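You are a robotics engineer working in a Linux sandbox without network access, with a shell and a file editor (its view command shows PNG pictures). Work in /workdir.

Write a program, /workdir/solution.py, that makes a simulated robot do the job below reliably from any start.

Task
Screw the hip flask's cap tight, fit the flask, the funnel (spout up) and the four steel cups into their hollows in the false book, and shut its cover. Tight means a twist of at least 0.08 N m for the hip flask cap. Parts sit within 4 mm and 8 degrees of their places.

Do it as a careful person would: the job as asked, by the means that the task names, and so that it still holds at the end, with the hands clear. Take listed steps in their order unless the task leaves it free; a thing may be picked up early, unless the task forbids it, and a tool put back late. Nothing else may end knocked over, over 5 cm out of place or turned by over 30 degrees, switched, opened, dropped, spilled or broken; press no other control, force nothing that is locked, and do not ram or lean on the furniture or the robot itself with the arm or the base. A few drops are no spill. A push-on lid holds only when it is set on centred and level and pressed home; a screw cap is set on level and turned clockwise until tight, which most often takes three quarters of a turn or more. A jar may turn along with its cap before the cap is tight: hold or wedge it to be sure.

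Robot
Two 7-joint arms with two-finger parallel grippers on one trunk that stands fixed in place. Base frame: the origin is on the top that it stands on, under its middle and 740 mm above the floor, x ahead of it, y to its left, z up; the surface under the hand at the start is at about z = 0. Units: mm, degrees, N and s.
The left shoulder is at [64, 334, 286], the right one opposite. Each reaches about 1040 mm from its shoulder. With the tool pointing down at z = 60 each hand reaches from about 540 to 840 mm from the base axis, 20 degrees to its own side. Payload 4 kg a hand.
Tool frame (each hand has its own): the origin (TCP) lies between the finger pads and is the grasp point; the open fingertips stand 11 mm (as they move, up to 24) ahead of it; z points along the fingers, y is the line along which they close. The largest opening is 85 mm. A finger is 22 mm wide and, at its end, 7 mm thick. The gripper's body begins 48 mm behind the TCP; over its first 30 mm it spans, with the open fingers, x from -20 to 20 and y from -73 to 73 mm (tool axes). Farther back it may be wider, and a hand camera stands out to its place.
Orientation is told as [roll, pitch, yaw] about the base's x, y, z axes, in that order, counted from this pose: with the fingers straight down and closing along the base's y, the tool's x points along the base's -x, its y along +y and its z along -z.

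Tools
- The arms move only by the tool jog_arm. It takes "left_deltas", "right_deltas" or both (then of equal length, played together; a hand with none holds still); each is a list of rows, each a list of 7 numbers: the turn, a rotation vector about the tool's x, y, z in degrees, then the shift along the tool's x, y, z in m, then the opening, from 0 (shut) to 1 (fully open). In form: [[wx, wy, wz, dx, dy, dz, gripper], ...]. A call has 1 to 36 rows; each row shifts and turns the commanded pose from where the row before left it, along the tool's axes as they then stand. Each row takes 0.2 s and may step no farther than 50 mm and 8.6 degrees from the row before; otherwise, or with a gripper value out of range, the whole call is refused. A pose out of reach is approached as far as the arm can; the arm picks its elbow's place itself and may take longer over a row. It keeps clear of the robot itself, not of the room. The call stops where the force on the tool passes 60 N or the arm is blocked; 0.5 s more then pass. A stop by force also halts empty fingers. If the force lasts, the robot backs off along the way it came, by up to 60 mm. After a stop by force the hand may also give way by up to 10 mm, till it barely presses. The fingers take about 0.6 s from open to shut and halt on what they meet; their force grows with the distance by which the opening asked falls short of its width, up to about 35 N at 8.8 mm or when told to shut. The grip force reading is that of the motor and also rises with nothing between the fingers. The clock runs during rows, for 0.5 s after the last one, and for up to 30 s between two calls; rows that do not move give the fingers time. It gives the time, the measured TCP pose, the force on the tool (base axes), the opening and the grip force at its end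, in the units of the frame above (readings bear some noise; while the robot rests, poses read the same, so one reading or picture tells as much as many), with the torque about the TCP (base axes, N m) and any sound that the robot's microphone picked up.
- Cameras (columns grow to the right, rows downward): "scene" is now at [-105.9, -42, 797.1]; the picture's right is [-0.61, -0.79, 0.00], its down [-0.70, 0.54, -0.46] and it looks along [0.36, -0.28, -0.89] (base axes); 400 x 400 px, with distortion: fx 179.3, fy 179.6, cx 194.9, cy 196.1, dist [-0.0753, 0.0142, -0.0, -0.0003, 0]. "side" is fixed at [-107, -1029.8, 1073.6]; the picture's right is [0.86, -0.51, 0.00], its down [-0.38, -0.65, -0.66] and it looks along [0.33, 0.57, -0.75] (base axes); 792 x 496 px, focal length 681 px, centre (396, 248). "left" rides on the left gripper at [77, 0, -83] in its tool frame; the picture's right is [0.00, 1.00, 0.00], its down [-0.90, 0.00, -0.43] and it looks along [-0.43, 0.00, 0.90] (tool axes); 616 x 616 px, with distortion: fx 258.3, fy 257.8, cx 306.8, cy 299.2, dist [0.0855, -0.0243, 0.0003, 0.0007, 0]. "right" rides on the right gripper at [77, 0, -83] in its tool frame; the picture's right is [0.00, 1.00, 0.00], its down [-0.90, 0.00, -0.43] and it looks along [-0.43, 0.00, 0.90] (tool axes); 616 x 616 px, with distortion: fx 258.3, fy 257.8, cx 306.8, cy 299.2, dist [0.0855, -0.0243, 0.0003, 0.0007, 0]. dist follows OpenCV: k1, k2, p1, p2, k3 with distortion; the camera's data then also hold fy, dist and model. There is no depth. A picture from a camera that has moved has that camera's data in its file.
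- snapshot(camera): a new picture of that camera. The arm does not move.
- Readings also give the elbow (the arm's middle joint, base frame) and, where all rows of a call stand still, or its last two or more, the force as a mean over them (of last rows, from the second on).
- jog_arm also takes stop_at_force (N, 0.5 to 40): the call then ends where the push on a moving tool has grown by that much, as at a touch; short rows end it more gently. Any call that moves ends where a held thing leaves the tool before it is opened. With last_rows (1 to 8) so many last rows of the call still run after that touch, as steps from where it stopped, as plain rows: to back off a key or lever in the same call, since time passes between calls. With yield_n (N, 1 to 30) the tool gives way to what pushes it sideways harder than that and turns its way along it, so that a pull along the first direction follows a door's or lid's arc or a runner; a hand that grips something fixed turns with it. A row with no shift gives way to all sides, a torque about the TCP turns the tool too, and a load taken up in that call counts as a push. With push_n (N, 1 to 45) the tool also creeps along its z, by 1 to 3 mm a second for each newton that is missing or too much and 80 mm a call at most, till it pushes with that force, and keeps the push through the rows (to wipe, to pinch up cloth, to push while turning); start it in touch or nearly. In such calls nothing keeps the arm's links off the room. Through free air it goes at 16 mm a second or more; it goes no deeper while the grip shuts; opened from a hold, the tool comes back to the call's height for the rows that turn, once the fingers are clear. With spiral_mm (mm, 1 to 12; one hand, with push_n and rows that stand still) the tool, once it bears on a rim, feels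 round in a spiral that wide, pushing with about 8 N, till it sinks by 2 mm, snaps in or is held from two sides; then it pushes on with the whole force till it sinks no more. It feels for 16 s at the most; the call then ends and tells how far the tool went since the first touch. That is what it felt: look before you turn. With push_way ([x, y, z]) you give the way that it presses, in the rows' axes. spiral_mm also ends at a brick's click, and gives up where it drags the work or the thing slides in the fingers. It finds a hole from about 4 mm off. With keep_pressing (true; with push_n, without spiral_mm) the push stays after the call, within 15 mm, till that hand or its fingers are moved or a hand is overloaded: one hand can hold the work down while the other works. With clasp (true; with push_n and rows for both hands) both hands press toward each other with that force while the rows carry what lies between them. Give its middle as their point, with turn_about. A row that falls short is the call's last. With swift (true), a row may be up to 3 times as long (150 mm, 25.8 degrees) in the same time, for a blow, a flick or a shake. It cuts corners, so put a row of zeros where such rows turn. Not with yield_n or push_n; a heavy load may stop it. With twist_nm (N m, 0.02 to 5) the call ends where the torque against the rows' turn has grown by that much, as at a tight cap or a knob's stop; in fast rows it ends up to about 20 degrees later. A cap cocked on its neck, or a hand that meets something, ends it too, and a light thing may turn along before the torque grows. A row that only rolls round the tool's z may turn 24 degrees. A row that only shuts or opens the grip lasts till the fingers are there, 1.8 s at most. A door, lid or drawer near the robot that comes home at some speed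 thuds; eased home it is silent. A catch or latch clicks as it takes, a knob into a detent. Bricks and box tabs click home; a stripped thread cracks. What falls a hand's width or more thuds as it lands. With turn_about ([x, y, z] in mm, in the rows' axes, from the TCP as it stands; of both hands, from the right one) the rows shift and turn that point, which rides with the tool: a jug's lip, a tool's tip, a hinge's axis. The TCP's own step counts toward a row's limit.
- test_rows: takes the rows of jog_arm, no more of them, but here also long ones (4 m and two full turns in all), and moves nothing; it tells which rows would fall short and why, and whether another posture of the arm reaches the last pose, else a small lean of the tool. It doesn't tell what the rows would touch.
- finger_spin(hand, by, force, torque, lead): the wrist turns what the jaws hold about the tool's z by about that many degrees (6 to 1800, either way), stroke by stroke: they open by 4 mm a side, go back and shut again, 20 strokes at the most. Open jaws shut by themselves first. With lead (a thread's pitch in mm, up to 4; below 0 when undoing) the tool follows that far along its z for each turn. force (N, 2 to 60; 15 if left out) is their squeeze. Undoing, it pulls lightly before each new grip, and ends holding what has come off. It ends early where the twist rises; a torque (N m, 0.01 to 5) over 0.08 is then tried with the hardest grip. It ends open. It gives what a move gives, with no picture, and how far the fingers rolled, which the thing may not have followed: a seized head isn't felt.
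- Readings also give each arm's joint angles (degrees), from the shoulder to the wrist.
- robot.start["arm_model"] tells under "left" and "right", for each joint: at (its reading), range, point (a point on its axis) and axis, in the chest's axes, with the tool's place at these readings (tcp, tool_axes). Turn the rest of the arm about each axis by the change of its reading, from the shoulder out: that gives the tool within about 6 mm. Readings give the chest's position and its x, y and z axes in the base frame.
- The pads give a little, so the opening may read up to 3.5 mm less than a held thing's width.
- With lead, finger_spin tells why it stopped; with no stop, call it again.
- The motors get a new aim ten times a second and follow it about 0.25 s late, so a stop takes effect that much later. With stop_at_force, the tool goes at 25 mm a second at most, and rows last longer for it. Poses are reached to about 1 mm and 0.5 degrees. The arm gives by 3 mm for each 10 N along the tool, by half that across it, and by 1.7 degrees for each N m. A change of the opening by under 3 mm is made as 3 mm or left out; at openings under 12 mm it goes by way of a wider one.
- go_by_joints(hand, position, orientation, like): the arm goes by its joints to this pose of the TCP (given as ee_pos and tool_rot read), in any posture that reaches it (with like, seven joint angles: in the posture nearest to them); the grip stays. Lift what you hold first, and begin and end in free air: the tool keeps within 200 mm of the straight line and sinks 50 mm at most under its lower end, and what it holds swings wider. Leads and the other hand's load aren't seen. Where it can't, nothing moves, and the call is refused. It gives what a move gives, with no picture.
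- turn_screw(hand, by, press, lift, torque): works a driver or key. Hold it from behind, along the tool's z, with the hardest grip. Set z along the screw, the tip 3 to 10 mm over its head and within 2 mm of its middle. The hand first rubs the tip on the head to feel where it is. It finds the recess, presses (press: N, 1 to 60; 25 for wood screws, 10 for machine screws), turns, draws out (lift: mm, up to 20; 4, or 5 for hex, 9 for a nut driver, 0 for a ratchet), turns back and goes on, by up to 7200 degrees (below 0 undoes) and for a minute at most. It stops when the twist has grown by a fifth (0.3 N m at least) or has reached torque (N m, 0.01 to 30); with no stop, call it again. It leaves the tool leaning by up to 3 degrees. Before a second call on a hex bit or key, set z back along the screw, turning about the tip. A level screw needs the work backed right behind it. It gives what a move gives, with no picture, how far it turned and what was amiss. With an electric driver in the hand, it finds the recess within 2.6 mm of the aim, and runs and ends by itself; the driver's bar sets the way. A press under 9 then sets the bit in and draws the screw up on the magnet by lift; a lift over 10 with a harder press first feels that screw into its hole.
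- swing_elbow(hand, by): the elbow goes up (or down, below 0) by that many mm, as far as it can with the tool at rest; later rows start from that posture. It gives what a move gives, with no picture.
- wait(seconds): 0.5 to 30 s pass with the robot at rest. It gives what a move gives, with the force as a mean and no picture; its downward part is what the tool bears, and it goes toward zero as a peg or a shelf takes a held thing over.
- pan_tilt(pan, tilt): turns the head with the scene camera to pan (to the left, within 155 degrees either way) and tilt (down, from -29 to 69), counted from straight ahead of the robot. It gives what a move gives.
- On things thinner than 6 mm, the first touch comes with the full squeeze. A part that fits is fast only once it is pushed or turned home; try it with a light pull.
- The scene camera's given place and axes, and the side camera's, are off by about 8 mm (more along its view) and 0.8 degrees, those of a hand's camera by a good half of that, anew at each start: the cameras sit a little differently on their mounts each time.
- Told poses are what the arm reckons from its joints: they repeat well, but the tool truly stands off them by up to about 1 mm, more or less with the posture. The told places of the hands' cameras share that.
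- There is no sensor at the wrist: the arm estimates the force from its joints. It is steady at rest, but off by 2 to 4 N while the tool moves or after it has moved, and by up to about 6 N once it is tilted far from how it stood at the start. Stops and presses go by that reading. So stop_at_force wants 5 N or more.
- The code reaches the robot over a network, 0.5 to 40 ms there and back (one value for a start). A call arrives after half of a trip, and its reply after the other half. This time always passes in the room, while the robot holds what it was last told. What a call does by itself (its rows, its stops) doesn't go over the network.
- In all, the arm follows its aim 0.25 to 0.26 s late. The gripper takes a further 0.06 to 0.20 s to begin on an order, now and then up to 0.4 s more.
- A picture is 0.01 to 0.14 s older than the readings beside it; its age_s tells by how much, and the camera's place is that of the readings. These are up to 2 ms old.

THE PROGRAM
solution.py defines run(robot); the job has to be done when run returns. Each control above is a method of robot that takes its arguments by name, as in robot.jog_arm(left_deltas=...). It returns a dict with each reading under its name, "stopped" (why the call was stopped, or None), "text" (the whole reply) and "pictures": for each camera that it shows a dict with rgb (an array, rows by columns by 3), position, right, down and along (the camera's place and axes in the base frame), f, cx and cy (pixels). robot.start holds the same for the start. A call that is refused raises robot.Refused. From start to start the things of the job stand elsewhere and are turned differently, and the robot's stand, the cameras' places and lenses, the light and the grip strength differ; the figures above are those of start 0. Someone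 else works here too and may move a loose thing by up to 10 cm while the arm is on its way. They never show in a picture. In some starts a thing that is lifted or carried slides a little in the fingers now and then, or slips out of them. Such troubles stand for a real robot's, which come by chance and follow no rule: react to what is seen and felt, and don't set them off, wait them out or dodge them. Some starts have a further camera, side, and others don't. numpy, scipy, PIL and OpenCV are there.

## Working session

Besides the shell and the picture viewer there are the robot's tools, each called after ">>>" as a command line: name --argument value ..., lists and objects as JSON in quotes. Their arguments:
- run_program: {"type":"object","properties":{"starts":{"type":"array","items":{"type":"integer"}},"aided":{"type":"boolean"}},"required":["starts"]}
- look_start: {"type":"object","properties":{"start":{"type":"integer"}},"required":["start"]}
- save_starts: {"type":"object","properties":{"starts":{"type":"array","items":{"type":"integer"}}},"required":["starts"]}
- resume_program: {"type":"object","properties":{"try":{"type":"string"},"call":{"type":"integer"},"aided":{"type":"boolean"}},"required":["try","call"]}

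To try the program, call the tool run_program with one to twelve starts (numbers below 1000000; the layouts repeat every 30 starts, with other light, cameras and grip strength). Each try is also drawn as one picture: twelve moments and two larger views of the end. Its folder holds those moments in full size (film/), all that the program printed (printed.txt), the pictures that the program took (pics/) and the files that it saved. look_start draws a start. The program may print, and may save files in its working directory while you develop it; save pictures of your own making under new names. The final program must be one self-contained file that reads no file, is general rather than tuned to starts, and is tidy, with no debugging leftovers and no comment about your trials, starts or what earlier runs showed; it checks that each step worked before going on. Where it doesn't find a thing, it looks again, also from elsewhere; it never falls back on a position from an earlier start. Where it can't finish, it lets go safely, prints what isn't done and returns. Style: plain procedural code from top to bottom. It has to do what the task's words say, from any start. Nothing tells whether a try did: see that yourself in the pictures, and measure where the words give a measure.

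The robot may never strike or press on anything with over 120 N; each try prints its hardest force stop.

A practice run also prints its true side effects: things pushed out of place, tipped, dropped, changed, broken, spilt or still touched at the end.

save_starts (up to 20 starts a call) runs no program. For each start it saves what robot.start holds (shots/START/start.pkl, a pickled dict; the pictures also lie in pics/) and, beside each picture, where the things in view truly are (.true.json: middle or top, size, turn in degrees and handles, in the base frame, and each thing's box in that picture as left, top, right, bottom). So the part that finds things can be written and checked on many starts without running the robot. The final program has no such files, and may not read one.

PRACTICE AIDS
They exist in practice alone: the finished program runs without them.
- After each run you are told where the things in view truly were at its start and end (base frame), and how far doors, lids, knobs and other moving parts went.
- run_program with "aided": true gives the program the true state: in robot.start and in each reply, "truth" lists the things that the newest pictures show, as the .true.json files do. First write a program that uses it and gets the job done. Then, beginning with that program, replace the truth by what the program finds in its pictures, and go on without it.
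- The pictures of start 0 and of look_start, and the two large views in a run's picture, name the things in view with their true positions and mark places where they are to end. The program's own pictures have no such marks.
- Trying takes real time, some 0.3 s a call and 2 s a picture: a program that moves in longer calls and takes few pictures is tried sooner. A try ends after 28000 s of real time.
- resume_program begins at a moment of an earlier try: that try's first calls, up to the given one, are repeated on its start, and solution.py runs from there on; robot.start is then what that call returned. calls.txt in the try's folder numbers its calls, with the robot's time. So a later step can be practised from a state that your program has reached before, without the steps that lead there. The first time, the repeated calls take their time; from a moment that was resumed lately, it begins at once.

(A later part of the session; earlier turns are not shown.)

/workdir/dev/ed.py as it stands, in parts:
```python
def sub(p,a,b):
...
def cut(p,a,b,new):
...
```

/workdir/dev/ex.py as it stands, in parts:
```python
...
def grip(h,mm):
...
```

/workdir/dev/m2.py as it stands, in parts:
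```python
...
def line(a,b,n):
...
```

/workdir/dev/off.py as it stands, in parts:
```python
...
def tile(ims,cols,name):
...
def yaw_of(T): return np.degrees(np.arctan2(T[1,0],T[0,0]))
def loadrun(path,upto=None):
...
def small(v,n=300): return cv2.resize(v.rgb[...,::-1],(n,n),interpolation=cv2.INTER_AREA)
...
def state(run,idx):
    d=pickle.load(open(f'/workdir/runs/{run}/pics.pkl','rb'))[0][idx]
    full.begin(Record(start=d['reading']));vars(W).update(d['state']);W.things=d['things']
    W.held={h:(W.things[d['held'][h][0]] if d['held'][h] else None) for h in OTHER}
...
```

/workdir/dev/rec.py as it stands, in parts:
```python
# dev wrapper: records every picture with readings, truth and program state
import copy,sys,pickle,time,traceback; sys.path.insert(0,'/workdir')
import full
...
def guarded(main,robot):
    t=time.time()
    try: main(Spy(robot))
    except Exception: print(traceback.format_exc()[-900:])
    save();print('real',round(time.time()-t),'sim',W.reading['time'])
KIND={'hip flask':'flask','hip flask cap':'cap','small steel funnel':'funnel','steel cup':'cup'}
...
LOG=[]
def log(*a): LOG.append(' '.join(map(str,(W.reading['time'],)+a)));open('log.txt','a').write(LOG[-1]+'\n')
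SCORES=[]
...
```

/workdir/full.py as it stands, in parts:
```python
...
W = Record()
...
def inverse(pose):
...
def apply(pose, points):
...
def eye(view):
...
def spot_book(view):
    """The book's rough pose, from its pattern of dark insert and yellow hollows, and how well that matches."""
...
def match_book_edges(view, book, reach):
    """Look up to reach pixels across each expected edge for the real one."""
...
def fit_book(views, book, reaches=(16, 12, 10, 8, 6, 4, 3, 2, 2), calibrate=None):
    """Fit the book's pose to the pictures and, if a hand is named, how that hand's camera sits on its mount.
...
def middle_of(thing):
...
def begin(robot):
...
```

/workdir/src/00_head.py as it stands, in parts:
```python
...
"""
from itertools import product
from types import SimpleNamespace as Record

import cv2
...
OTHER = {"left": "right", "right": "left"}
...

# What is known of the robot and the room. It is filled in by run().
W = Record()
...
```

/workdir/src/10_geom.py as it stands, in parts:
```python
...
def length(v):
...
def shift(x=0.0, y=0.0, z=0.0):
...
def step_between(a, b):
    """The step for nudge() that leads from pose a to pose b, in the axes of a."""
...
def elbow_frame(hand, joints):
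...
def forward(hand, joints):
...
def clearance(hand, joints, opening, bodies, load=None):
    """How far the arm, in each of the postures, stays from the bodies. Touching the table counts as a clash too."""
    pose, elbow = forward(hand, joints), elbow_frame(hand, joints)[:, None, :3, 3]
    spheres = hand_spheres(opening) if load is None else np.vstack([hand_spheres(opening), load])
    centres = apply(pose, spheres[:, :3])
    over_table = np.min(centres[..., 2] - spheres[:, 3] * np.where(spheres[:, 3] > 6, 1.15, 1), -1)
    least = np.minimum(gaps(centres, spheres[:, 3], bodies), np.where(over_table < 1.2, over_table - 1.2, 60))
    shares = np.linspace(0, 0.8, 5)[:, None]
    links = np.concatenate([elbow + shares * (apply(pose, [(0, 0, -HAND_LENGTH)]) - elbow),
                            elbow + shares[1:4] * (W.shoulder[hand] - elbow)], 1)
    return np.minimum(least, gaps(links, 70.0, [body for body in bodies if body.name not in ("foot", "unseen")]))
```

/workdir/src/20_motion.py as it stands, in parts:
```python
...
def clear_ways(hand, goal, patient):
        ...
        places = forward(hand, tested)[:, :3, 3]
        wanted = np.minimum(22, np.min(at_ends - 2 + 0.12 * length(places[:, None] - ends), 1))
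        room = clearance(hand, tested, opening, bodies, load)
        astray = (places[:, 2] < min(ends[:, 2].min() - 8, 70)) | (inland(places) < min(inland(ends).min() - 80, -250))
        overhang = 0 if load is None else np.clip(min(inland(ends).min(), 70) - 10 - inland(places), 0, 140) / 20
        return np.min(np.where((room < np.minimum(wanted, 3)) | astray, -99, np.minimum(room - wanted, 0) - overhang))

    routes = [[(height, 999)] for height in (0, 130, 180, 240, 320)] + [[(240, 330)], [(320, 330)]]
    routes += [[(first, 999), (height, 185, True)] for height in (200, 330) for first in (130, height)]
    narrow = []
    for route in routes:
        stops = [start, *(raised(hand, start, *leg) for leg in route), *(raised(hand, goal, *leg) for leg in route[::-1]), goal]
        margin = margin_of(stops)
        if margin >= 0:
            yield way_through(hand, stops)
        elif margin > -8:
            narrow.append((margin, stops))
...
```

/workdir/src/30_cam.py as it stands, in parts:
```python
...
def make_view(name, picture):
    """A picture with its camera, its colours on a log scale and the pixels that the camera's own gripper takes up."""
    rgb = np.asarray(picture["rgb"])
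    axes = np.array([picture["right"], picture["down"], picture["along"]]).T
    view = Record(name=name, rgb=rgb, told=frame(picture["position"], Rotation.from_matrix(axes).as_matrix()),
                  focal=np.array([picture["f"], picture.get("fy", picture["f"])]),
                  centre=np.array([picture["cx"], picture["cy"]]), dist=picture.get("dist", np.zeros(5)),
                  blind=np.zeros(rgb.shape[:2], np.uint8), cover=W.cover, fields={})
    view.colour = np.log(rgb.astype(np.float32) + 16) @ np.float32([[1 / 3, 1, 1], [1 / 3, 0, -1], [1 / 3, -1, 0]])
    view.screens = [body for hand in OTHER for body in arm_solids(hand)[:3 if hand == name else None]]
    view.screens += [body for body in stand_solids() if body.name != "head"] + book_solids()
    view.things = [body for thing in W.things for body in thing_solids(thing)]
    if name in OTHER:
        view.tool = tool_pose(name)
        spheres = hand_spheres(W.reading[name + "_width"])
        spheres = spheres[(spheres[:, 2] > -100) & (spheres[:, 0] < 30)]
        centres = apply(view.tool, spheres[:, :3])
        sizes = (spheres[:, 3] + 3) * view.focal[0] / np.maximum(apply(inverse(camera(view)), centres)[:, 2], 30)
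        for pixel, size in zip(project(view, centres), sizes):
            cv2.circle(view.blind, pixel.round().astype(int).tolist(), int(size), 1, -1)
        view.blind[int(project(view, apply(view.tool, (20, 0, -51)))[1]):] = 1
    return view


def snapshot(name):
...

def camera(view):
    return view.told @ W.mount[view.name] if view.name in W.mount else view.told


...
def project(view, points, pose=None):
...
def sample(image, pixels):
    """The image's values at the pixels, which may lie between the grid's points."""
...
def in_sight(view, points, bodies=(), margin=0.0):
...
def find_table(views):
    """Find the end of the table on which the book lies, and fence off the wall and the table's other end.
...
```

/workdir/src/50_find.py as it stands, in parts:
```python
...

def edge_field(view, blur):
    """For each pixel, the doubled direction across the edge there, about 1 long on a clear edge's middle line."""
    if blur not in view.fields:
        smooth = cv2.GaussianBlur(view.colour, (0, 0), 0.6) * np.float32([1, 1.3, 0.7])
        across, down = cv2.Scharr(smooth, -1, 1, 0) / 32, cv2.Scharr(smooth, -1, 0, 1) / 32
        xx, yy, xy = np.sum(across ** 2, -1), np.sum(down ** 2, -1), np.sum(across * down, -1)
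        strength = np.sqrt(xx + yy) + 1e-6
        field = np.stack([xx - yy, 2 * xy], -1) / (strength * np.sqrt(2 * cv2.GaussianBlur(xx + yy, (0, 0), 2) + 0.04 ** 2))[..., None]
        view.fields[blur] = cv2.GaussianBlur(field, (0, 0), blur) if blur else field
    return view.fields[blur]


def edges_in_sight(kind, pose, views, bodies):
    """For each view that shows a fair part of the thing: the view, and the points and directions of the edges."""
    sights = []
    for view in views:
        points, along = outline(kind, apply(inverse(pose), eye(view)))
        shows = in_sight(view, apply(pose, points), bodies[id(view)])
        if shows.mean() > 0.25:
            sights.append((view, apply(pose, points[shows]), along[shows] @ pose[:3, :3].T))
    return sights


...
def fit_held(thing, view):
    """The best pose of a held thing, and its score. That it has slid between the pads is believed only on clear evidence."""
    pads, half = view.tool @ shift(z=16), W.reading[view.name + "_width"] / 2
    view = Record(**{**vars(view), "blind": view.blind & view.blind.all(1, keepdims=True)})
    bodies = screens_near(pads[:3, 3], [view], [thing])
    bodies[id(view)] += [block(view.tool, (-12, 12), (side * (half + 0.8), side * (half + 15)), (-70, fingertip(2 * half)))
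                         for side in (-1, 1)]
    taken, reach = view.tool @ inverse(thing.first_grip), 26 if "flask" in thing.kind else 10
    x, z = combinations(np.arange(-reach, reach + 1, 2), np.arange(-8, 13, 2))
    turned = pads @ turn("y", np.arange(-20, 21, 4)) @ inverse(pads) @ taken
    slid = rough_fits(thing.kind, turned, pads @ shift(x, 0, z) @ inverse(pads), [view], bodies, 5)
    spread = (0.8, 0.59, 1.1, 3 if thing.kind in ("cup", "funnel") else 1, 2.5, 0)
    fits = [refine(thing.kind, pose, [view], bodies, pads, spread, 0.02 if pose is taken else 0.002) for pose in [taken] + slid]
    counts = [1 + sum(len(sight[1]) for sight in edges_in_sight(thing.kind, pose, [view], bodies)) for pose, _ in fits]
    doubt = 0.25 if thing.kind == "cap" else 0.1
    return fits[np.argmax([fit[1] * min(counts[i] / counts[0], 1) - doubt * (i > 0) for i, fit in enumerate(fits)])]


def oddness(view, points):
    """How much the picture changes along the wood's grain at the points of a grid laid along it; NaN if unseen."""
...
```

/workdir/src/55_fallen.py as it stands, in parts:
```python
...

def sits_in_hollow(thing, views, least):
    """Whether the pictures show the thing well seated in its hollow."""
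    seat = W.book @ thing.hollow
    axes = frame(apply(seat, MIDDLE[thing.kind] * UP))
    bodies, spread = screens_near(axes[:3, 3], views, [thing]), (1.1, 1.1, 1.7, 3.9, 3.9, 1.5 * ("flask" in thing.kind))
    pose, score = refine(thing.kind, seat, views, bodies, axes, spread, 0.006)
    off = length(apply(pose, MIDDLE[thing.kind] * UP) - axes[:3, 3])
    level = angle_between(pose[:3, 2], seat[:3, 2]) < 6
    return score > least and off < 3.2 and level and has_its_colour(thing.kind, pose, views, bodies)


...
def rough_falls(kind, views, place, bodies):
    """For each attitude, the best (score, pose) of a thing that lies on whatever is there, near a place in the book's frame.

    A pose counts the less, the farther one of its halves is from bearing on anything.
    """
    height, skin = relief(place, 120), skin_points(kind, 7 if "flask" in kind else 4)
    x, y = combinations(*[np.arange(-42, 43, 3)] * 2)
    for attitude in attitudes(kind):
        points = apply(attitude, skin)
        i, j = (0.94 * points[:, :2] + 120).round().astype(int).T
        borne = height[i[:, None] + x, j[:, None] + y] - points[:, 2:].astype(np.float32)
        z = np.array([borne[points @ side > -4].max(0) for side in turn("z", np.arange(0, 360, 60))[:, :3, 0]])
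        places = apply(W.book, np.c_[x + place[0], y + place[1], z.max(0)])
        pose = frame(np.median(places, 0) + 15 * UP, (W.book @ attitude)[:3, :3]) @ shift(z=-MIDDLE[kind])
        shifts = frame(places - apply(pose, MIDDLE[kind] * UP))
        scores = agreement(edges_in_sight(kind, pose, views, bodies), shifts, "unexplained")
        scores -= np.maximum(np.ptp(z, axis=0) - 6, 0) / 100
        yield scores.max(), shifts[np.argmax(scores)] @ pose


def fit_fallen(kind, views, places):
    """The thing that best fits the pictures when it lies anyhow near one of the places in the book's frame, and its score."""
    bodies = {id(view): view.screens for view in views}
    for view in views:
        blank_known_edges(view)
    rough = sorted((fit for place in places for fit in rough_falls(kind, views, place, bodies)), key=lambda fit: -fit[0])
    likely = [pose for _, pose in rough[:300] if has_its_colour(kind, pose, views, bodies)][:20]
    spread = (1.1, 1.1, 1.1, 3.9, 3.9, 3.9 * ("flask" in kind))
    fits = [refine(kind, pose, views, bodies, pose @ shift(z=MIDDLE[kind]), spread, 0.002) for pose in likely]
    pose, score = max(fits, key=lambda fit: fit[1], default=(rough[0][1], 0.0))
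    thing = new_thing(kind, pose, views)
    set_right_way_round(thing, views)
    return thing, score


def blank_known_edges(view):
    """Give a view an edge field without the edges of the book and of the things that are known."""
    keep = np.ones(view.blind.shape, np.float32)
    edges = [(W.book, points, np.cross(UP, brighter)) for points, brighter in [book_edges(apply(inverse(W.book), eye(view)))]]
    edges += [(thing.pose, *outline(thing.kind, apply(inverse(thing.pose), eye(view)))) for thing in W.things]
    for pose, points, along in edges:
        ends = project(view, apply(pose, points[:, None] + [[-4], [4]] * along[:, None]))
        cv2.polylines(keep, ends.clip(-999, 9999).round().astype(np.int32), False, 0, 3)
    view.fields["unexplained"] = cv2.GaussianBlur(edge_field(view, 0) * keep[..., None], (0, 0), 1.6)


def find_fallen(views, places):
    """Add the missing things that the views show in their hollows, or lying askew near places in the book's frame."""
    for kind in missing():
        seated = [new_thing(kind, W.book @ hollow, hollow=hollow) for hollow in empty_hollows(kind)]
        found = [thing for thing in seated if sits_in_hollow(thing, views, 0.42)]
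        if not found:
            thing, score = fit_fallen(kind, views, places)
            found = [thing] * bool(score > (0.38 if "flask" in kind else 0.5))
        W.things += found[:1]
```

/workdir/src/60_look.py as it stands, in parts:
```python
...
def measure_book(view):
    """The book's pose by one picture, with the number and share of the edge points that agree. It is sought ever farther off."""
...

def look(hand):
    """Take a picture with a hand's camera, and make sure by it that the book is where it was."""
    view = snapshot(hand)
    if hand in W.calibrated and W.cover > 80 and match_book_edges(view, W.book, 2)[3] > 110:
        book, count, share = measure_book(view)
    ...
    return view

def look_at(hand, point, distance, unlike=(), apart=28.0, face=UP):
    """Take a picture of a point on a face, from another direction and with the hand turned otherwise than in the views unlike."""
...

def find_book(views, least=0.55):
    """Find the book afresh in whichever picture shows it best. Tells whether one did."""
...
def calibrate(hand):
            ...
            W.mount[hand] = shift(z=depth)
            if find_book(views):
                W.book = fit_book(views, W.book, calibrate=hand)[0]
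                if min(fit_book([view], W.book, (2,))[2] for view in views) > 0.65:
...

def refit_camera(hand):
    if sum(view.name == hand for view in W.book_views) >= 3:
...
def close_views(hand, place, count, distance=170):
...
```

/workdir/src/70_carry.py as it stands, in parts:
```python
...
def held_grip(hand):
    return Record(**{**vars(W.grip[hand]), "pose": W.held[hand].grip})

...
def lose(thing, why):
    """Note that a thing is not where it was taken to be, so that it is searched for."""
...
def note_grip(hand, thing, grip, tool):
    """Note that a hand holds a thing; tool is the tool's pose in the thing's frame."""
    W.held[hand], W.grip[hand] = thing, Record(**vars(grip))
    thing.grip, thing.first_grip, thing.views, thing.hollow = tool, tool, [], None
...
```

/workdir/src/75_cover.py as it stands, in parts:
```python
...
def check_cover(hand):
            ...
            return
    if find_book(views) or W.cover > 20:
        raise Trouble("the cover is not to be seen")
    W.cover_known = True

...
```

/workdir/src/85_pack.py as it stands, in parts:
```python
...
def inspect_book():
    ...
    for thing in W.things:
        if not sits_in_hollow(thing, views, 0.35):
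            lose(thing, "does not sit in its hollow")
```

```bash
cd /workdir; sed -n 58,109p src/40_book.py; for r in runs/03[123]_*; do for h in left right; do grep "refit_camera $h" $r/log.txt | sed -n '1p;$p' | awk -F'refit_camera' '{printf "%s", $2}'; done; echo " $r"; done | cut -c1-220
```

```text
def edge_normals(view, points, along, toward):
    """Where points of an edge lie in the picture, and the direction across it there, to the side that toward names."""
    pixels = project(view, points)
    normals = unit((project(view, points + 0.1 * along) - pixels)[..., ::-1] * (1, -1))
    side = np.sum((project(view, points + 0.1 * toward) - pixels) * normals, -1, keepdims=True)
    return pixels, np.where(side < 0, -normals, normals)


def match_book_edges(view, book, reach):
    """Look up to reach pixels across each expected edge for the real one."""
    points, brighter = book_edges(apply(inverse(book), eye(view)))
    keep = in_sight(view, apply(book, points), [body for body in view.screens + view.things if body.name != "book"], 1.5)
    points, brighter = points[keep], brighter[keep] @ book[:3, :3].T
    pixels, normals = edge_normals(view, apply(book, points), np.cross(UP, brighter), brighter)
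    offsets = np.arange(-reach - 0.75, reach + 0.8, 0.125)
    green = cv2.GaussianBlur(view.rgb[..., 1].astype(np.float32), (0, 0), 0.6)
    profile = sample(green, pixels[:, None] + offsets[:, None] * normals[:, None])
    rise = ndimage.gaussian_filter1d(profile[:, 12:] - profile[:, :-12], 3, axis=1, mode="nearest")
    peak = np.argmax(rise, 1)
    found = (np.max(rise, 1) > 4) & (peak > 0) & (peak < rise.shape[1] - 1)
    return points[found], (pixels + offsets[peak + 6, None] * normals)[found], normals[found], len(points)


def fit_book(views, book, reaches=(16, 12, 10, 8, 6, 4, 3, 2, 2), calibrate=None):
    """Fit the book's pose to the pictures and, if a hand is named, how that hand's camera sits on its mount.

    Gives the pose, the number of edge points that agree with it and their share of those in sight.
    """
    spread = np.array([30, 30, 20] + ([4, 4, 12, 0.4, 0.4, 0.4] if calibrate else []))
    for reach in reaches:
        matches = [match_book_edges(view, book, reach) for view in views]
        mount = step_between(np.eye(4), W.mount[calibrate]) if calibrate else np.zeros(0)

        def misses(x):
            moved = book @ shift(*x[:2]) @ turn("z", x[2])
            return np.concatenate([
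                np.sum((project(view, apply(moved, points), view.told @ nudge(x[3:]) if view.name == calibrate else None)
                        - pixels) * normals, -1) for view, (points, pixels, normals, _) in zip(views, matches)])

        x = np.r_[0.0, 0.0, 0.0, mount]
        for _ in range(4):
            miss = misses(x)
            slope = np.stack([misses(x + 0.01 * axis) - miss for axis in np.eye(len(x))], 1) / 0.01
            weighted = slope.T / ((0.3 * reach) ** 2 + 2 * miss ** 2)
            x = x - np.linalg.solve(weighted @ slope + np.diag(spread ** -2.0), weighted @ miss + x / spread ** 2)
        agreeing = int(np.sum(np.abs(misses(x)) < 0.8))
        book = book @ shift(*x[:2]) @ turn("z", x[2])
        if calibrate:
            W.mount[calibrate] = nudge(x[3:])
    return book, agreeing, agreeing / max(sum(match[3] for match in matches), 1)


 right [ 1.  -3.2 21.   0.1 -0.7  0. ]  right [ 1.  -3.2 21.   0.1 -0.7  0. ]  runs/031_start0
 left [ 3.7  0.3 -5.7  0.   0.2  0. ]  left [ 3.7  0.3 -5.7  0.   0.2  0. ]  right [-2.9  1.  -4.9 -0.1  0.3  0.1]  right [-3.   0.7 -4.8 -0.1  0.3  0.2]  runs/031_start1
 left [ 6.  -0.4  8.3  0.2  0.   0.2]  left [ 6.  -0.4  8.3  0.2  0.   0.2]  right [-3.1  4.7  2.4  0.1  0.5 -0.2]  right [-2.9  4.6  2.3  0.1  0.5 -0.1]  runs/031_start15
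 right [-1.9  3.2 -4.8  0.3  0.2  0. ]  right [-1.8  3.5 -5.1  0.4  0.2  0. ]  runs/031_start28
 right [-1.3 -1.5 -3.7 -0.1  0.3  0.2]  right [-1.3 -1.5 -3.7 -0.1  0.3  0.2]  runs/031_start29
 right [ 0.9 -1.8  2.1 -0.6  0.1  0.3]  right [ 0.5 -1.7  2.2 -0.6  0.2  0.3]  runs/031_start4
 right [-0.1  1.4 -0.1 -0.1  0.2  0.3]  right [-0.2  1.2 -0.1 -0.2  0.2  0.2]  runs/031_start7
 right [ 6.3  6.2 -6.7  0.2  0.1  0.3]  right [ 6.3  6.3 -6.5  0.2  0.1  0.2]  runs/031_start8
 right [-1.2 -3.1 -6.5 -0.6 -0.1 -0.4]  right [ 0.9 -2.9 -8.  -0.3 -0.4 -0.1]  runs/032_start17
 right [-3.5 -1.9  7.8  0.   0.3 -0. ]  right [-3.4 -2.   7.6  0.1  0.3  0.2]  runs/032_start20
 right [-0.5  1.8  2.8  0.3 -0.4  0.1]  right [-0.6  1.2  2.9  0.2 -0.4  0.4]  runs/032_start22
 left [ 1.9  1.8  2.2  0.1 -0.5 -0.1]  left [ 1.9  1.8  2.2  0.1 -0.5 -0.1]  right [  3.8  -0.2 -11.3   0.3  -0.1  -0.2]  right [  2.3  -0.1 -10.9   0.2   0.1  -0.4]  runs/032_start25
 right [ 0.3 -1.2 -8.2  0.2  0.3  0.1]  right [-0.1 -1.2 -7.9  0.1  0.3  0. ]  runs/033_start62
 right [-2.3  5.1  6.5  0.2 -0.4  0.4]  right [-2.5  5.2  6.6  0.1 -0.4  0.3]  runs/033_start66
 left [-2.4  1.6 -4.7  0.2 -0.3 -0.5]  left [-2.4  1.6 -4.7  0.2 -0.3 -0.5]  right [ 0.6 -1.1 -3.2  0.  -0.3  0.4]  right [ 0.7 -1.3 -3.2  0.  -0.3  0.5]  runs/033_start70
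 right [ 0.4 -1.6 -0.1 -0.2  0.  -0. ]  right [-0.1 -1.6  0.3 -0.2  0.1 -0. ] (2s) runs/033_start71
 right [ 2.4  1.1 -3.9  0.1  0.1 -0.1]  right [ 2.4  1.1 -3.9  0.1  0.1 -0.1]  runs/033_start72
 right [ 2.5 -0.6 -1.9 -0.1  0.1 -0.1]  right [ 2.2 -1.2 -1.9 -0.2  0.1  0.1]  runs/033_start76
 right [ 2.9 -1.7  1.1 -0.1 -0.1 -0.6]  right [ 2.5 -1.6  1.1 -0.2 -0.1 -0.6]  runs/033_start78
 right [-4.1  0.7 -3.7 -0.3 -0.1 -0. ]  right [-4.7  0.6 -3.9 -0.3  0.   0.1]  runs/033_start79
 left [2.5 1.5 9.  0.3 0.1 0.1]  left [2.5 1.5 9.  0.3 0.1 0.1]  right [ 0.1  3.7 -2.9  0.  -0.   0.3]  right [-0.5  4.3 -2.9  0.1  0.1  0.2]  runs/033_start81
 left [ -1.5 -13.2 -12.3  -1.3   1.1  -0.3]  left [ -1.5 -13.2 -12.3  -1.3   1.1  -0.3]  right [-6.4  2.1  3.7 -0.1 -0.   0.9]  right [-6.2  2.2  3.5 -0.1 -0.1  0.9]  runs/033_start83
 right [-2.  -5.3  9.2  0.5 -0.1 -0.6]  right [-3.2 -6.1  8.6  0.5  0.  -0.2]  runs/033_start84
 right [ 3.2  0.3  7.3  0.5 -0.7  0.5]  right [ 3.3  0.7  7.2  0.6 -0.7  0.4]  runs/033_start86
```

```bash
cd /workdir/dev; python - <<'E'
from off import *
V=loadrun('033_start83');I=[i for i,v in enumerate(V) if v.name=='left'];print(I);state('033_start83',I[3])
b=[t for t in V[I[0]].truth if t['name']=='false book'][0];print(W.book[:2,3],yaw_of(W.book),b['centre'],b['yaw'])
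for i in I[:3]: v=V[i];print(apply(inverse(W.book),eye(v)),v.reading['left_tool_rot'],fit_book([v],W.book,(2,))[1:])
tile([small(V[i],400) for i in I[:3]],3,'a')
E
```

```text
[49, 50, 51, 52, 53, 54, 55, 56, 57, 58, 59, 60, 61, 62, 63, 64]
[ 370.1 -275.1] 48.736957060710246 [373.0, -272.0, 24.0] 48.0
[-54.8 155.5 252.9] [-0.1, 0.2, 20.1] (104, 0.5683060109289617)
[-161.9  -27.   252. ] [0.2, -0.1, 100.0] (95, 0.5654761904761905)
[117.7 -62.4 274.4] [0.2, 0.0, -160.2] (89, 0.4218009478672986)
```

View /workdir/v/a.png

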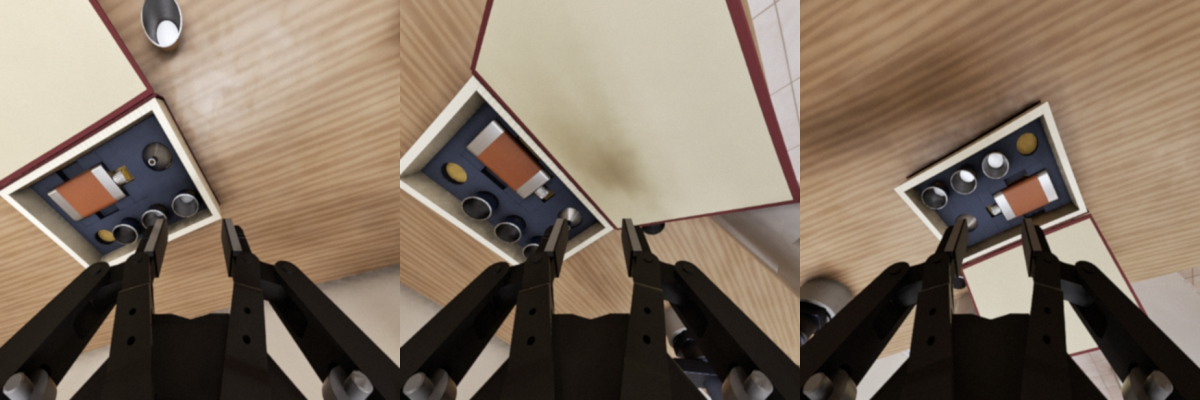

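```bash
cd /workdir; grep -n "\.colour\|\.fields\|id(view)\|is other for\|\] \* (\|) \* (not\|\* bool\|troubles \* " src/*.py | cut -c1-190; grep -n "fields\|\.colour" dev/rec.py dev/fake.py dev/off.py | cut -c1-120
```

```text
src/10_geom.py:239:        if thing is not W.held[hand] and not any(thing is other for other in without):
src/10_geom.py:266:                            elbow + shares[1:4] * (W.shoulder[hand] - elbow)], 1)
src/30_cam.py:11:    view.colour = np.log(rgb.astype(np.float32) + 16) @ np.float32([[1 / 3, 1, 1], [1 / 3, 0, -1], [1 / 3, -1, 0]])
src/30_cam.py:78:        shade = sample(view.colour, project(view, points))[..., 0]
src/30_cam.py:92:        warmth = sample(view.colour, project(view, points))[..., 1]
src/40_book.py:42:    colour = sample(view.colour, project(view, points))
src/40_book.py:43:    warmth = np.where(in_sight(view, points), colour[..., 1], np.median(view.colour[..., 1])).astype(np.float32)
src/40_book.py:61:    normals = unit((project(view, points + 0.1 * along) - pixels)[..., ::-1] * (1, -1))
src/50_find.py:5:    if blur not in view.fields:
src/50_find.py:6:        smooth = cv2.GaussianBlur(view.colour, (0, 0), 0.6) * np.float32([1, 1.3, 0.7])
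src/50_find.py:11:        view.fields[blur] = cv2.GaussianBlur(field, (0, 0), blur) if blur else field
src/50_find.py:12:    return view.fields[blur]
src/50_find.py:20:        shows = in_sight(view, apply(pose, points), bodies[id(view)])
src/50_find.py:39:    things = [body for thing in W.things if not any(thing is other for other in without) for body in thing_solids(thing)]
src/50_find.py:40:    return {id(view): [body for body in view.screens + things if hidden(eye(view), place, [body], 70)[0]] for view in views}
src/50_find.py:86:            contrast = sample(view.colour, project(view, rim)) - sample(view.colour, project(view, hole))
src/50_find.py:94:    for view, points, along in edges_in_sight(kind, pose, views, {id(view): view.screens for view in views}):
src/50_find.py:118:    bodies[id(view)] += [block(view.tool, (-12, 12), (side * (half + 0.8), side * (half + 15)), (-70, fingertip(2 * half)))
src/50_find.py:133:    colour = ndimage.gaussian_filter(sample(view.colour, project(view, points)), (0.8, 0.8, 0), order=(1, 0, 0))
src/50_find.py:148:        if "odd" not in view.fields:
src/50_find.py:149:            view.fields["odd"] = oddness(view, points)
src/50_find.py:150:    odd = np.ma.masked_invalid([view.fields["odd"] for view in views])
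src/50_find.py:153:    return points[peaks][np.argsort(-odd[peaks])] * (1, 1, 0)
src/55_fallen.py:18:    colours = np.vstack([sample(view.colour, project(view, points))[in_sight(view, points, bodies[id(view)])] for view in views])
src/55_fallen.py:83:    bodies = {id(view): view.screens for view in views}
src/55_fallen.py:104:    view.fields["unexplained"] = cv2.GaussianBlur(edge_field(view, 0) * keep[..., None], (0, 0), 1.6)
src/55_fallen.py:114:            found = [thing] * bool(score > (0.38 if "flask" in kind else 0.5))
src/60_look.py:61:            W.book_views += [view] * (count > 140 and len(W.book_views) < 14)
src/60_look.py:204:    for places in areas + [list(product((-205, -125), (-76, 0, 76), (95,)))] * (W.cover > 120):
src/70_carry.py:39:    return ([new_grip((0, CAP_SEAT + 2.4), 0, 18.5, 0, 6)] * (kind != "flask")
src/75_cover.py:18:    angle, bearing = np.r_[start, angle, end], np.r_[0.3 * bearing[0] * (start > 120), bearing, bearing[-1] * (end < 20)]
src/75_cover.py:55:        red = cv2.GaussianBlur(view.colour @ np.float32([0, -1, 2]), (0, 0), 0.7)
src/75_cover.py:67:    views, face = [], cover_frame(W.cover)[:3, 2] * (1 if W.cover < 80 else -1)
src/80_cap.py:63:    place = flask.pose[:3, 3] * (1, 1, 0)
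src/90_run.py:20:    return (["the cap is not tight"] * (not W.tight) + [f"a {kind} is not in its hollow" for kind in loose if kind != "cap"]
src/90_run.py:21:            + ["the cover is not shut"] * (not W.shut))
src/90_run.py:75:            troubles = troubles * (len(undone()) >= least_undone) + [str(trouble)]
dev/rec.py:91:    for v in W.book_views+[v for t in W.things for v in t.views]: v.fields.clear()
```

```bash
cd /workdir; sed -i 's/id(view)/view/g; s/view\.colour\b/colours(view)/g' src/*.py; python - <<'E'
import sys; sys.path.insert(0,'dev')
from ed import *
sub('00_head.py','from itertools import product\nfrom types import SimpleNamespace as Record\n','from functools import lru_cache\nfrom itertools import product\n')
cut('00_head.py','# What is known of the robot',None,'''
class Record:
    """A bundle of named values."""

    def __init__(self, **values):
        vars(self).update(values)


class Trouble(Exception):
    """A step did not work out."""


# What is known of the robot and the room. It is filled in by begin().
W = Record()


def changed(record, **values):
    """A copy of a record with some other values."""
    return Record(**{**vars(record), **values})


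''')
sub('10_geom.py','not any(thing is other for other in without)','thing not in without')
sub('50_find.py','not any(thing is other for other in without)','thing not in without')
sub('10_geom.py','''    pose, elbow = forward(hand, joints), elbow_frame(hand, joints)[:, None, :3, 3]
''','''    if len(joints) > 2000:
        return np.concatenate([clearance(hand, half, opening, bodies, load) for half in np.array_split(joints, 2)])
    pose, elbow = forward(hand, joints), elbow_frame(hand, joints)[:, None, :3, 3]
''')
f='30_cam.py'
sub(f,'A picture with its camera, its colours on a log scale and the pixels','A picture with its camera, the bodies that may hide things in it, and the pixels')
sub(f,"that the camera's own gripper takes up","that its own gripper takes up")
sub(f,'cover=W.cover, fields={})','cover=W.cover, heeded=1.0, odd=None)')
sub(f,'''    colours(view) = np.log(rgb.astype(np.float32) + 16) @ np.float32([[1 / 3, 1, 1], [1 / 3, 0, -1], [1 / 3, -1, 0]])
''','')
sub(f,'def camera(view):','''@lru_cache(12)
def colours(view):
    """For each pixel, on a log scale: its brightness, its red over its blue and its red over its green."""
    return np.log(view.rgb.astype(np.float32) + 16) @ np.float32([[1 / 3, 1, 1], [1 / 3, 0, -1], [1 / 3, -1, 0]])


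def camera(view):''')
f='50_find.py'
cut(f,'def edge_field','def edges_in_sight','''@lru_cache(16)
def edge_field(view, blur):
    """For each pixel, the doubled direction across the edge there, about 1 long on a clear edge's middle line."""
    if blur:
        return cv2.GaussianBlur(edge_field(view, 0), (0, 0), blur)
    smooth = cv2.GaussianBlur(colours(view), (0, 0), 0.6) * np.float32([1, 1.3, 0.7])
    across, down = cv2.Scharr(smooth, -1, 1, 0) / 32, cv2.Scharr(smooth, -1, 0, 1) / 32
    xx, yy, xy = np.sum(across ** 2, -1), np.sum(down ** 2, -1), np.sum(across * down, -1)
    strength = (np.sqrt(xx + yy) + 1e-6) * np.sqrt(2 * cv2.GaussianBlur(xx + yy, (0, 0), 2) + 0.04 ** 2)
    return np.stack([xx - yy, 2 * xy], -1) * (view.heeded / strength)[..., None]


''')
sub(f,'Record(**{**vars(view), "blind": view.blind & view.blind.all(1, keepdims=True)})','changed(view, blind=view.blind & view.blind.all(1, keepdims=True))')
sub(f,'''        if "odd" not in view.fields:
            view.fields["odd"] = oddness(view, points)
    odd = np.ma.masked_invalid([view.fields["odd"] for view in views])''','''        if view.odd is None:
            view.odd = oddness(view, points).astype(np.float32)
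    odd = np.ma.masked_invalid([view.odd for view in views])''')
f='55_fallen.py'
cut(f,'    colours = np.vstack','def sits_in','''    seen = np.vstack([sample(colours(view), project(view, points))[in_sight(view, points, bodies[view])] for view in views])
    return len(seen) > 0 and np.median(seen @ (0, 1, -1 if "flask" in kind else 0)) < 0.45


''')
sub(f,'seat[:3, 2]) < 6','seat[:3, 2]) < 9.5');sub(f,'off < 3.2','off < 5')
sub(f,'''    bodies = {view: view.screens for view in views}
    for view in views:
        blank_known_edges(view)
    rough = sorted((fit for place in places for fit in rough_falls(kind, views, place, bodies)), key=lambda fit: -fit[0])
''','''    blanked = [without_known_edges(view) for view in views]
    bodies = {view: view.screens for view in views + blanked}
    rough = sorted((fit for place in places for fit in rough_falls(kind, blanked, place, bodies)), key=lambda fit: -fit[0])
''')
sub(f,'shifts, "unexplained")','shifts, 1.6)')
sub(f,'def blank_known_edges','def without_known_edges')
sub(f,'Give a view an edge field without the edges of the book and of the things that are known.','A copy of a view in which the edges of the book and of the things that are known go unheeded.')
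sub(f,'''    view.fields["unexplained"] = cv2.GaussianBlur(edge_field(view, 0) * keep[..., None], (0, 0), 1.6)''','''    return changed(view, heeded=keep)''')
sub(f,'found = [thing] * bool(score > (0.38 if "flask" in kind else 0.5))','found = [thing] if score > (0.38 if "flask" in kind else 0.5) else []')
s=open('src/'+f).read();a=s.index('def without_known');b=s.index('def find_fallen');c=s.index('def fit_fallen')
open('src/'+f,'w').write(s[:c]+s[a:b]+s[c:a]+s[b:])
f='60_look.py'
sub(f,'''    for places in areas + [list(product((-205, -125), (-76, 0, 76), (95,)))] * (W.cover > 120):
''','''    if W.cover > 120:
        areas.append(list(product((-205, -125), (-76, 0, 76), (95,))))
    for places in areas:
''')
cut(f,'def look(hand)','def look_at','''def note_book(book):
    """Note the book's pose. If it has moved, what is packed has gone along and the earlier pictures of it are void."""
    if W.book is not None and length(step_between(W.book, book)) >= 1.5:
        W.book_views = []
    W.book = book
    for thing in W.things:
        if thing.hollow is not None:
            thing.pose = book @ thing.hollow


def look(hand):
    """Take a picture with a hand's camera, and make sure by it that the book is where it was."""
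    view = snapshot(hand)
    if hand in W.calibrated and W.cover > 80 and match_book_edges(view, W.book, 2)[3] > 110:
        book, count, share = measure_book(view)
        moved = length(step_between(W.book, book))
        if share > 0.5 and moved < 1.5 and count > 140 and len(W.book_views) < 14:
            W.book_views.append(view)
        elif share > 0.5 and moved >= (1.5 if count > 100 else 3):
            note_book(book)
            if moved > 10:
                raise Trouble("the book has been moved")
    return view


''')
cut(f,'def find_book','def refit_camera','''def find_book(views):
    """The book's pose, found afresh in whichever picture shows it best, or None."""
    (match, book), view = max(((spot_book(view), view) for view in views), key=lambda found: found[0][0])
    if match < 0.55:
        return None
    return fit_book([view], book)[0] if view.name in OTHER else book


def calibrate(hand):
    """Measure the book's pose and the camera's seat on the hand together, from pictures with the hand turned."""
    for _ in range(3):
        views = []
        for _ in range(3):
            views.append(look_at(hand, apply(W.book, (0, 0, 25)), 270, views))
        for depth in (0, 20, -20):
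            W.mount[hand] = shift(z=depth)
            book = find_book(views)
            book = fit_book(views, W.book if book is None else book, calibrate=hand)[0]
            if min(fit_book([view], book, (2,))[2] for view in views) > 0.65:
                note_book(book)
                W.book_views += views
                W.calibrated.add(hand)
                return refit_camera(hand)
        W.mount[hand] = np.eye(4)
        book = find_book([views[-1], snapshot("scene")])
        if book is not None:
            note_book(book)
    raise Trouble(f"the {hand} camera's pictures of the book do not agree")


''')
sub(f,'''        if find_book(views):
            return find_table(views)''','''        W.book = find_book(views)
        if W.book is not None:
            return find_table(views)''')
sub('75_cover.py','''    if find_book(views) or W.cover > 20:
        raise Trouble("the cover is not to be seen")
''','''    book = find_book(views)
    if book is not None:
        note_book(book)
    if book is not None or W.cover > 20:
        raise Trouble("the cover is not to be seen")
''')
sub('70_carry.py','Record(**{**vars(W.grip[hand]), "pose": W.held[hand].grip})','changed(W.grip[hand], pose=W.held[hand].grip)')
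sub('70_carry.py','Record(**vars(grip))','changed(grip)')
cut('85_pack.py','        if not sits_in_hollow(thing, views, 0.35):',None,'''        if not (sits_in_hollow(thing, views, 0.35) or sits_in_hollow(thing, close_views(hand, middle_of(thing), 3), 0.35)):
            lose(thing, "does not sit in its hollow")


''')
sub('20_motion.py','for height in (200, 330)','for height in (200, 260, 330)')
sub('dev/rec.py','    for v in W.book_views+[v for t in W.things for v in t.views]: v.fields.clear()\n','')
sub('dev/rec.py',"'sim',W.reading['time'])","'sim',W.reading['time'],'MB',resource.getrusage(0).ru_maxrss//1024)")
sub('dev/rec.py','import copy,','import resource,copy,')
sub('dev/rec.py',"def log(*a): LOG","PEAK=[0]\ndef log(*a):\n    m=resource.getrusage(0).ru_maxrss//1024\n    if m>PEAK[0]+60: PEAK[0]=m;a+=('MB',m)\n    LOG")
E
sh dev/build.sh; python dev/names.py; cat dev/fall.sh; cat dev/f1.py; grep -n "full\.\w* *=" dev/fake.py | cut -c1-200
```

```text
unused [] lines 2311 long 15
cd /workdir/dev; export OMP_NUM_THREADS=1 OPENBLAS_NUM_THREADS=1; rm -f log.txt; (python3 f1.py 0 >/tmp/a 2>&1 & python3 f1.py 1 >/tmp/b 2>&1; wait); sort -n /tmp/a /tmp/b
from fake import *
full.screens_near=lambda p,v,*a:{id(v[0]):[]};full.refine=lambda k,p,*a:(p,1)
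full.print=lambda *a:0;full.flask_below=lambda f,*a:f.pose
_m=full.meeting
def mt(h,f):
    r=_m(h,f);W.robot.w[OTHER[h]]=r[1].width;return r
full.meeting=mt
for s in (map(int,sys.argv[2:]) if sys.argv[2:] else range(int(sys.argv[1]),30,2)):
    LOG.clear();t=time.time();res='ok'
    try:
        setup(s);use(min(OTHER,key=lambda h:length(W.shoulder[h]-W.book[:3,3])));flask,cap=the('flask'),the('cap')
        h=ready_cap(cap)
        stand_flask(h,flask);set_cap_on(h,flask,cap);W.things=[x for x in W.things if x is not cap];W.parts=['capped flask']+PARTS[2:];flask.kind='capped flask'
        flask.pose=flask.pose@turn('z',s*37);note_grip(h,flask,grips_for(flask.kind)[0],inverse(flask.pose)@tool_pose(h));move(h,[shift(z=60)@W.aim[h]])
        hold=full.hold_body(h,flask);full.let_go(OTHER[h],hold.width+24)
        for k in('capped flask','funnel','cup'): pack(k)
        full.swing_cover(COVER_AJAR)
    except Trouble as e: res='FAIL '+str(e)+' '+str([f.name for f in traceback.extract_tb(e.__traceback__) if f.name!='g'][1:])
    o=[]
    for l in LOG:
        w=l.split()
        if w[1]=='take' and w[2]!='TROUBLE': o.append(w[2][0].upper()+{'flask':'F','capped':'G','cap':'c','funnel':'N','cup':'u'}[w[3]]+w[w.index('tilt')+1])
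        if w[1]=='meeting' and w[2]!='TROUBLE': o.append('M'+w[w.index('tilt')-1]+w[w.index('tilt')+1]+w[w.index('tilt')+2])
        if w[1]=='swing_cover': o.append('cov'+w[3])
        if w[1]=='detour': o.append('~'+w[2])
        if w[1]=='BYJOINTS' or 'NONE' in w: o.append(w[1])
    print(s,f"{W.reading['time']:.0f}s cpu{time.time()-t:.0f}",' '.join(o),res,flush=True)
    if sys.argv[1]=='v': print('\n'.join(LOG))
34:full.calibrate=cal
36:full.check_cover=cc
37:full.look=lambda h:Record(name=h,tool=tool_pose(h),told=tool_pose(h)@frame(CAMERA_PLACE))
38:full.check_resting=lambda h,t,*a:None;full.check_held=lambda h:None;full.fit_book=lambda v,b,*a:(b,0,0)
42:full.take,full.let_go=tk,lg
```

```bash
cd /workdir; sed -i 's/{id(v\[0\]):\[\]}/{v[0]:[]}/; s/cpu{time.time()-t:.0f}"/cpu{time.time()-t:.0f} MB{resource.getrusage(0).ru_maxrss\/\/1024}"/' dev/f1.py; sed -i "s/vars(W).update(d\['state'\]);W.things=d\['things'\]/vars(W).update(d['state']);W.things=[changed(t) for t in d['things']]/" dev/off.py; time sh dev/fall.sh | cut -c1-130
```

```text
0 345s cpu34 MB135 RF-15 Rc0 RG0 M35]-75w20 RG70 RG96 cov91.0 RN-45 Ru-15 Ru-15 Lu-15 Lu-15 ~3 ~4 cov3.5 ok
1 313s cpu23 MB139 Rc-15 Rc0 RG0 M35]-75w58 RG70 RN-15 Ru-15 Ru-15 ~3 Lu15 ~4 cov91.0 Lu0 cov3.5 ok
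2 281s cpu19 MB147 Rc0 RG0 M35]-75w20 RG78 RN-15 Ru-15 Ru-15 Ru-30 cov91.0 Lu0 cov3.5 ok
3 250s cpu14 MB139 RF15 Rc0 RG0 M70]-75w20 RG84 RN0 Ru15 Ru-15 Ru-15 Ru-30 cov3.5 ok
4 293s cpu20 MB147 RF84 Rc0 RG0 M12]75w20 RG84 RN0 Ru0 Ru0 Ru-30 cov91.0 Ru-45 Ru0 cov3.5 ok
5 241s cpu15 MB141 Rc0 RG0 M70]-75w20 RG84 RN0 Ru-15 Ru-15 Ru-15 Ru-15 cov3.5 ok
6 273s cpu18 MB147 Rc0 RG0 M35]-75w58 ~3 RG84 RN0 Ru0 Ru0 Ru-30 cov91.0 Ru-30 Ru0 cov3.5 ok
7 326s cpu37 MB141 Rc90 Rc60 RF84 Rc0 RG0 M35]-75w20 ~4 ~6 RG84 RN0 Ru0 Ru-15 Ru-15 Ru-45 cov3.5 ok
8 247s cpu13 MB147 Rc0 RG0 M35]-75w20 ~5 ~3 RG78 RN0 Ru0 Ru0 Ru-30 Ru-45 Ru0 cov3.5 ok
9 238s cpu15 MB141 Rc0 RG0 M35]-75w20 RG84 RN0 Ru0 Ru-15 Ru-15 Ru-30 cov3.5 ok
10 298s cpu17 MB147 Rc0 RG0 M35]-75w20 LG84 LN-15 Lu0 ~3 Lu15 ~5 Ru0 cov91.0 Ru-15 cov3.5 ok
11 237s cpu15 MB141 Rc0 RG0 M35]-75w20 RG84 RN-15 Ru-15 Ru-15 Ru-30 cov91.0 Ru-15 cov3.5 ok
12 244s cpu12 MB147 Rc0 RG0 M70]-75w58 RG78 RN0 Ru-15 Ru-15 Ru-15 Ru-30 cov3.5 ok
13 234s cpu14 MB141 Rc0 RG0 M70]-75w20 RG84 RN0 Ru0 Ru-15 Ru-15 Ru-30 cov3.5 ok
14 262s cpu18 MB147 Lc0 LG0 M35]-75w20 LG84 LN15 Lu0 Lu-15 Lu-15 cov91.0 Ru0 cov3.5 ok
15 334s cpu16 MB141 RF-45 ~3 Lc0 ~3 LG0 M35]-75w20 LG84 RN-15 Ru-15 Ru-30 Ru-30 ~3 Lu-15 ~4 cov91.0 cov3.5 cov3.5 ok
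16 294s cpu18 MB147 Rc0 RG0 M35]-75w20 RG84 cov91.0 RN-15 Ru0 Ru-15 Ru0 ~3 Lu-15 cov3.5 ok
17 228s cpu15 MB141 Rc0 RG0 M70]-75w20 RG84 RN-30 Ru-15 Ru-15 Ru-15 Ru-15 cov3.5 ok
18 264s cpu20 MB147 Rc-15 Rc0 RG0 M35]-75w58 RG78 RN0 Ru0 Ru-15 Ru-15 Ru-30 cov3.5 ok
19 267s cpu18 MB146 RF-45 Rc0 RG0 M35]-75w20 RG84 RN-15 Ru-15 Ru-15 Ru-15 Ru-45 cov3.5 ok
20 224s cpu13 MB147 Rc0 RG0 M70]-75w20 RG84 RN-15 Ru-15 Ru-15 Ru-30 Ru-45 cov3.5 ok
21 306s cpu18 MB146 Rc0 RG0 M35]-75w20 RG78 RN0 Ru15 Ru-15 Ru-15 cov91.0 Lu0 cov3.5 ok
22 230s cpu13 MB147 Rc0 RG0 M70]-75w20 RG78 RN0 Ru0 Ru0 Ru-15 Ru-30 cov3.5 ok
23 276s cpu17 MB146 Rc0 RG0 M35]-75w20 RG84 RN-15 Ru0 Ru0 Ru-15 Lu-15 cov3.5 ok
24 262s cpu17 MB147 Rc0 RG0 M35]-75w20 RG78 RN0 Ru0 Ru-15 cov91.0 Ru-15 Ru-45 Ru-15 cov3.5 ok
25 249s cpu15 MB146 Rc0 RG0 M35]-75w20 RG84 RN-15 Ru-15 Ru-15 Ru-15 Ru-30 cov3.5 ok
26 253s cpu20 MB147 Rc-30 Rc0 RG0 M70]-75w20 RG84 RN0 Ru-15 Ru-15 Ru-30 Ru-45 cov3.5 ok
27 284s cpu15 MB146 Rc0 RG0 M35]-75w58 RG78 RN-15 Ru0 Ru0 Ru-30 Lu-15 cov3.5 ok
28 261s cpu14 MB147 RF-30 Rc0 RG0 M70]-75w20 RG78 RN0 Ru-15 Ru-15 ~4 Ru-30 Ru-30 cov3.5 ok
29 278s cpu15 MB146 cov91.0 Rc0 RG0 M35]-75w58 cov150.0 RG84 RN-15 Ru-15 Ru-15 Ru-30 Ru-45 cov3.5 ok
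real	4m26.684s
user	8m37.214s
sys	0m5.733s
```

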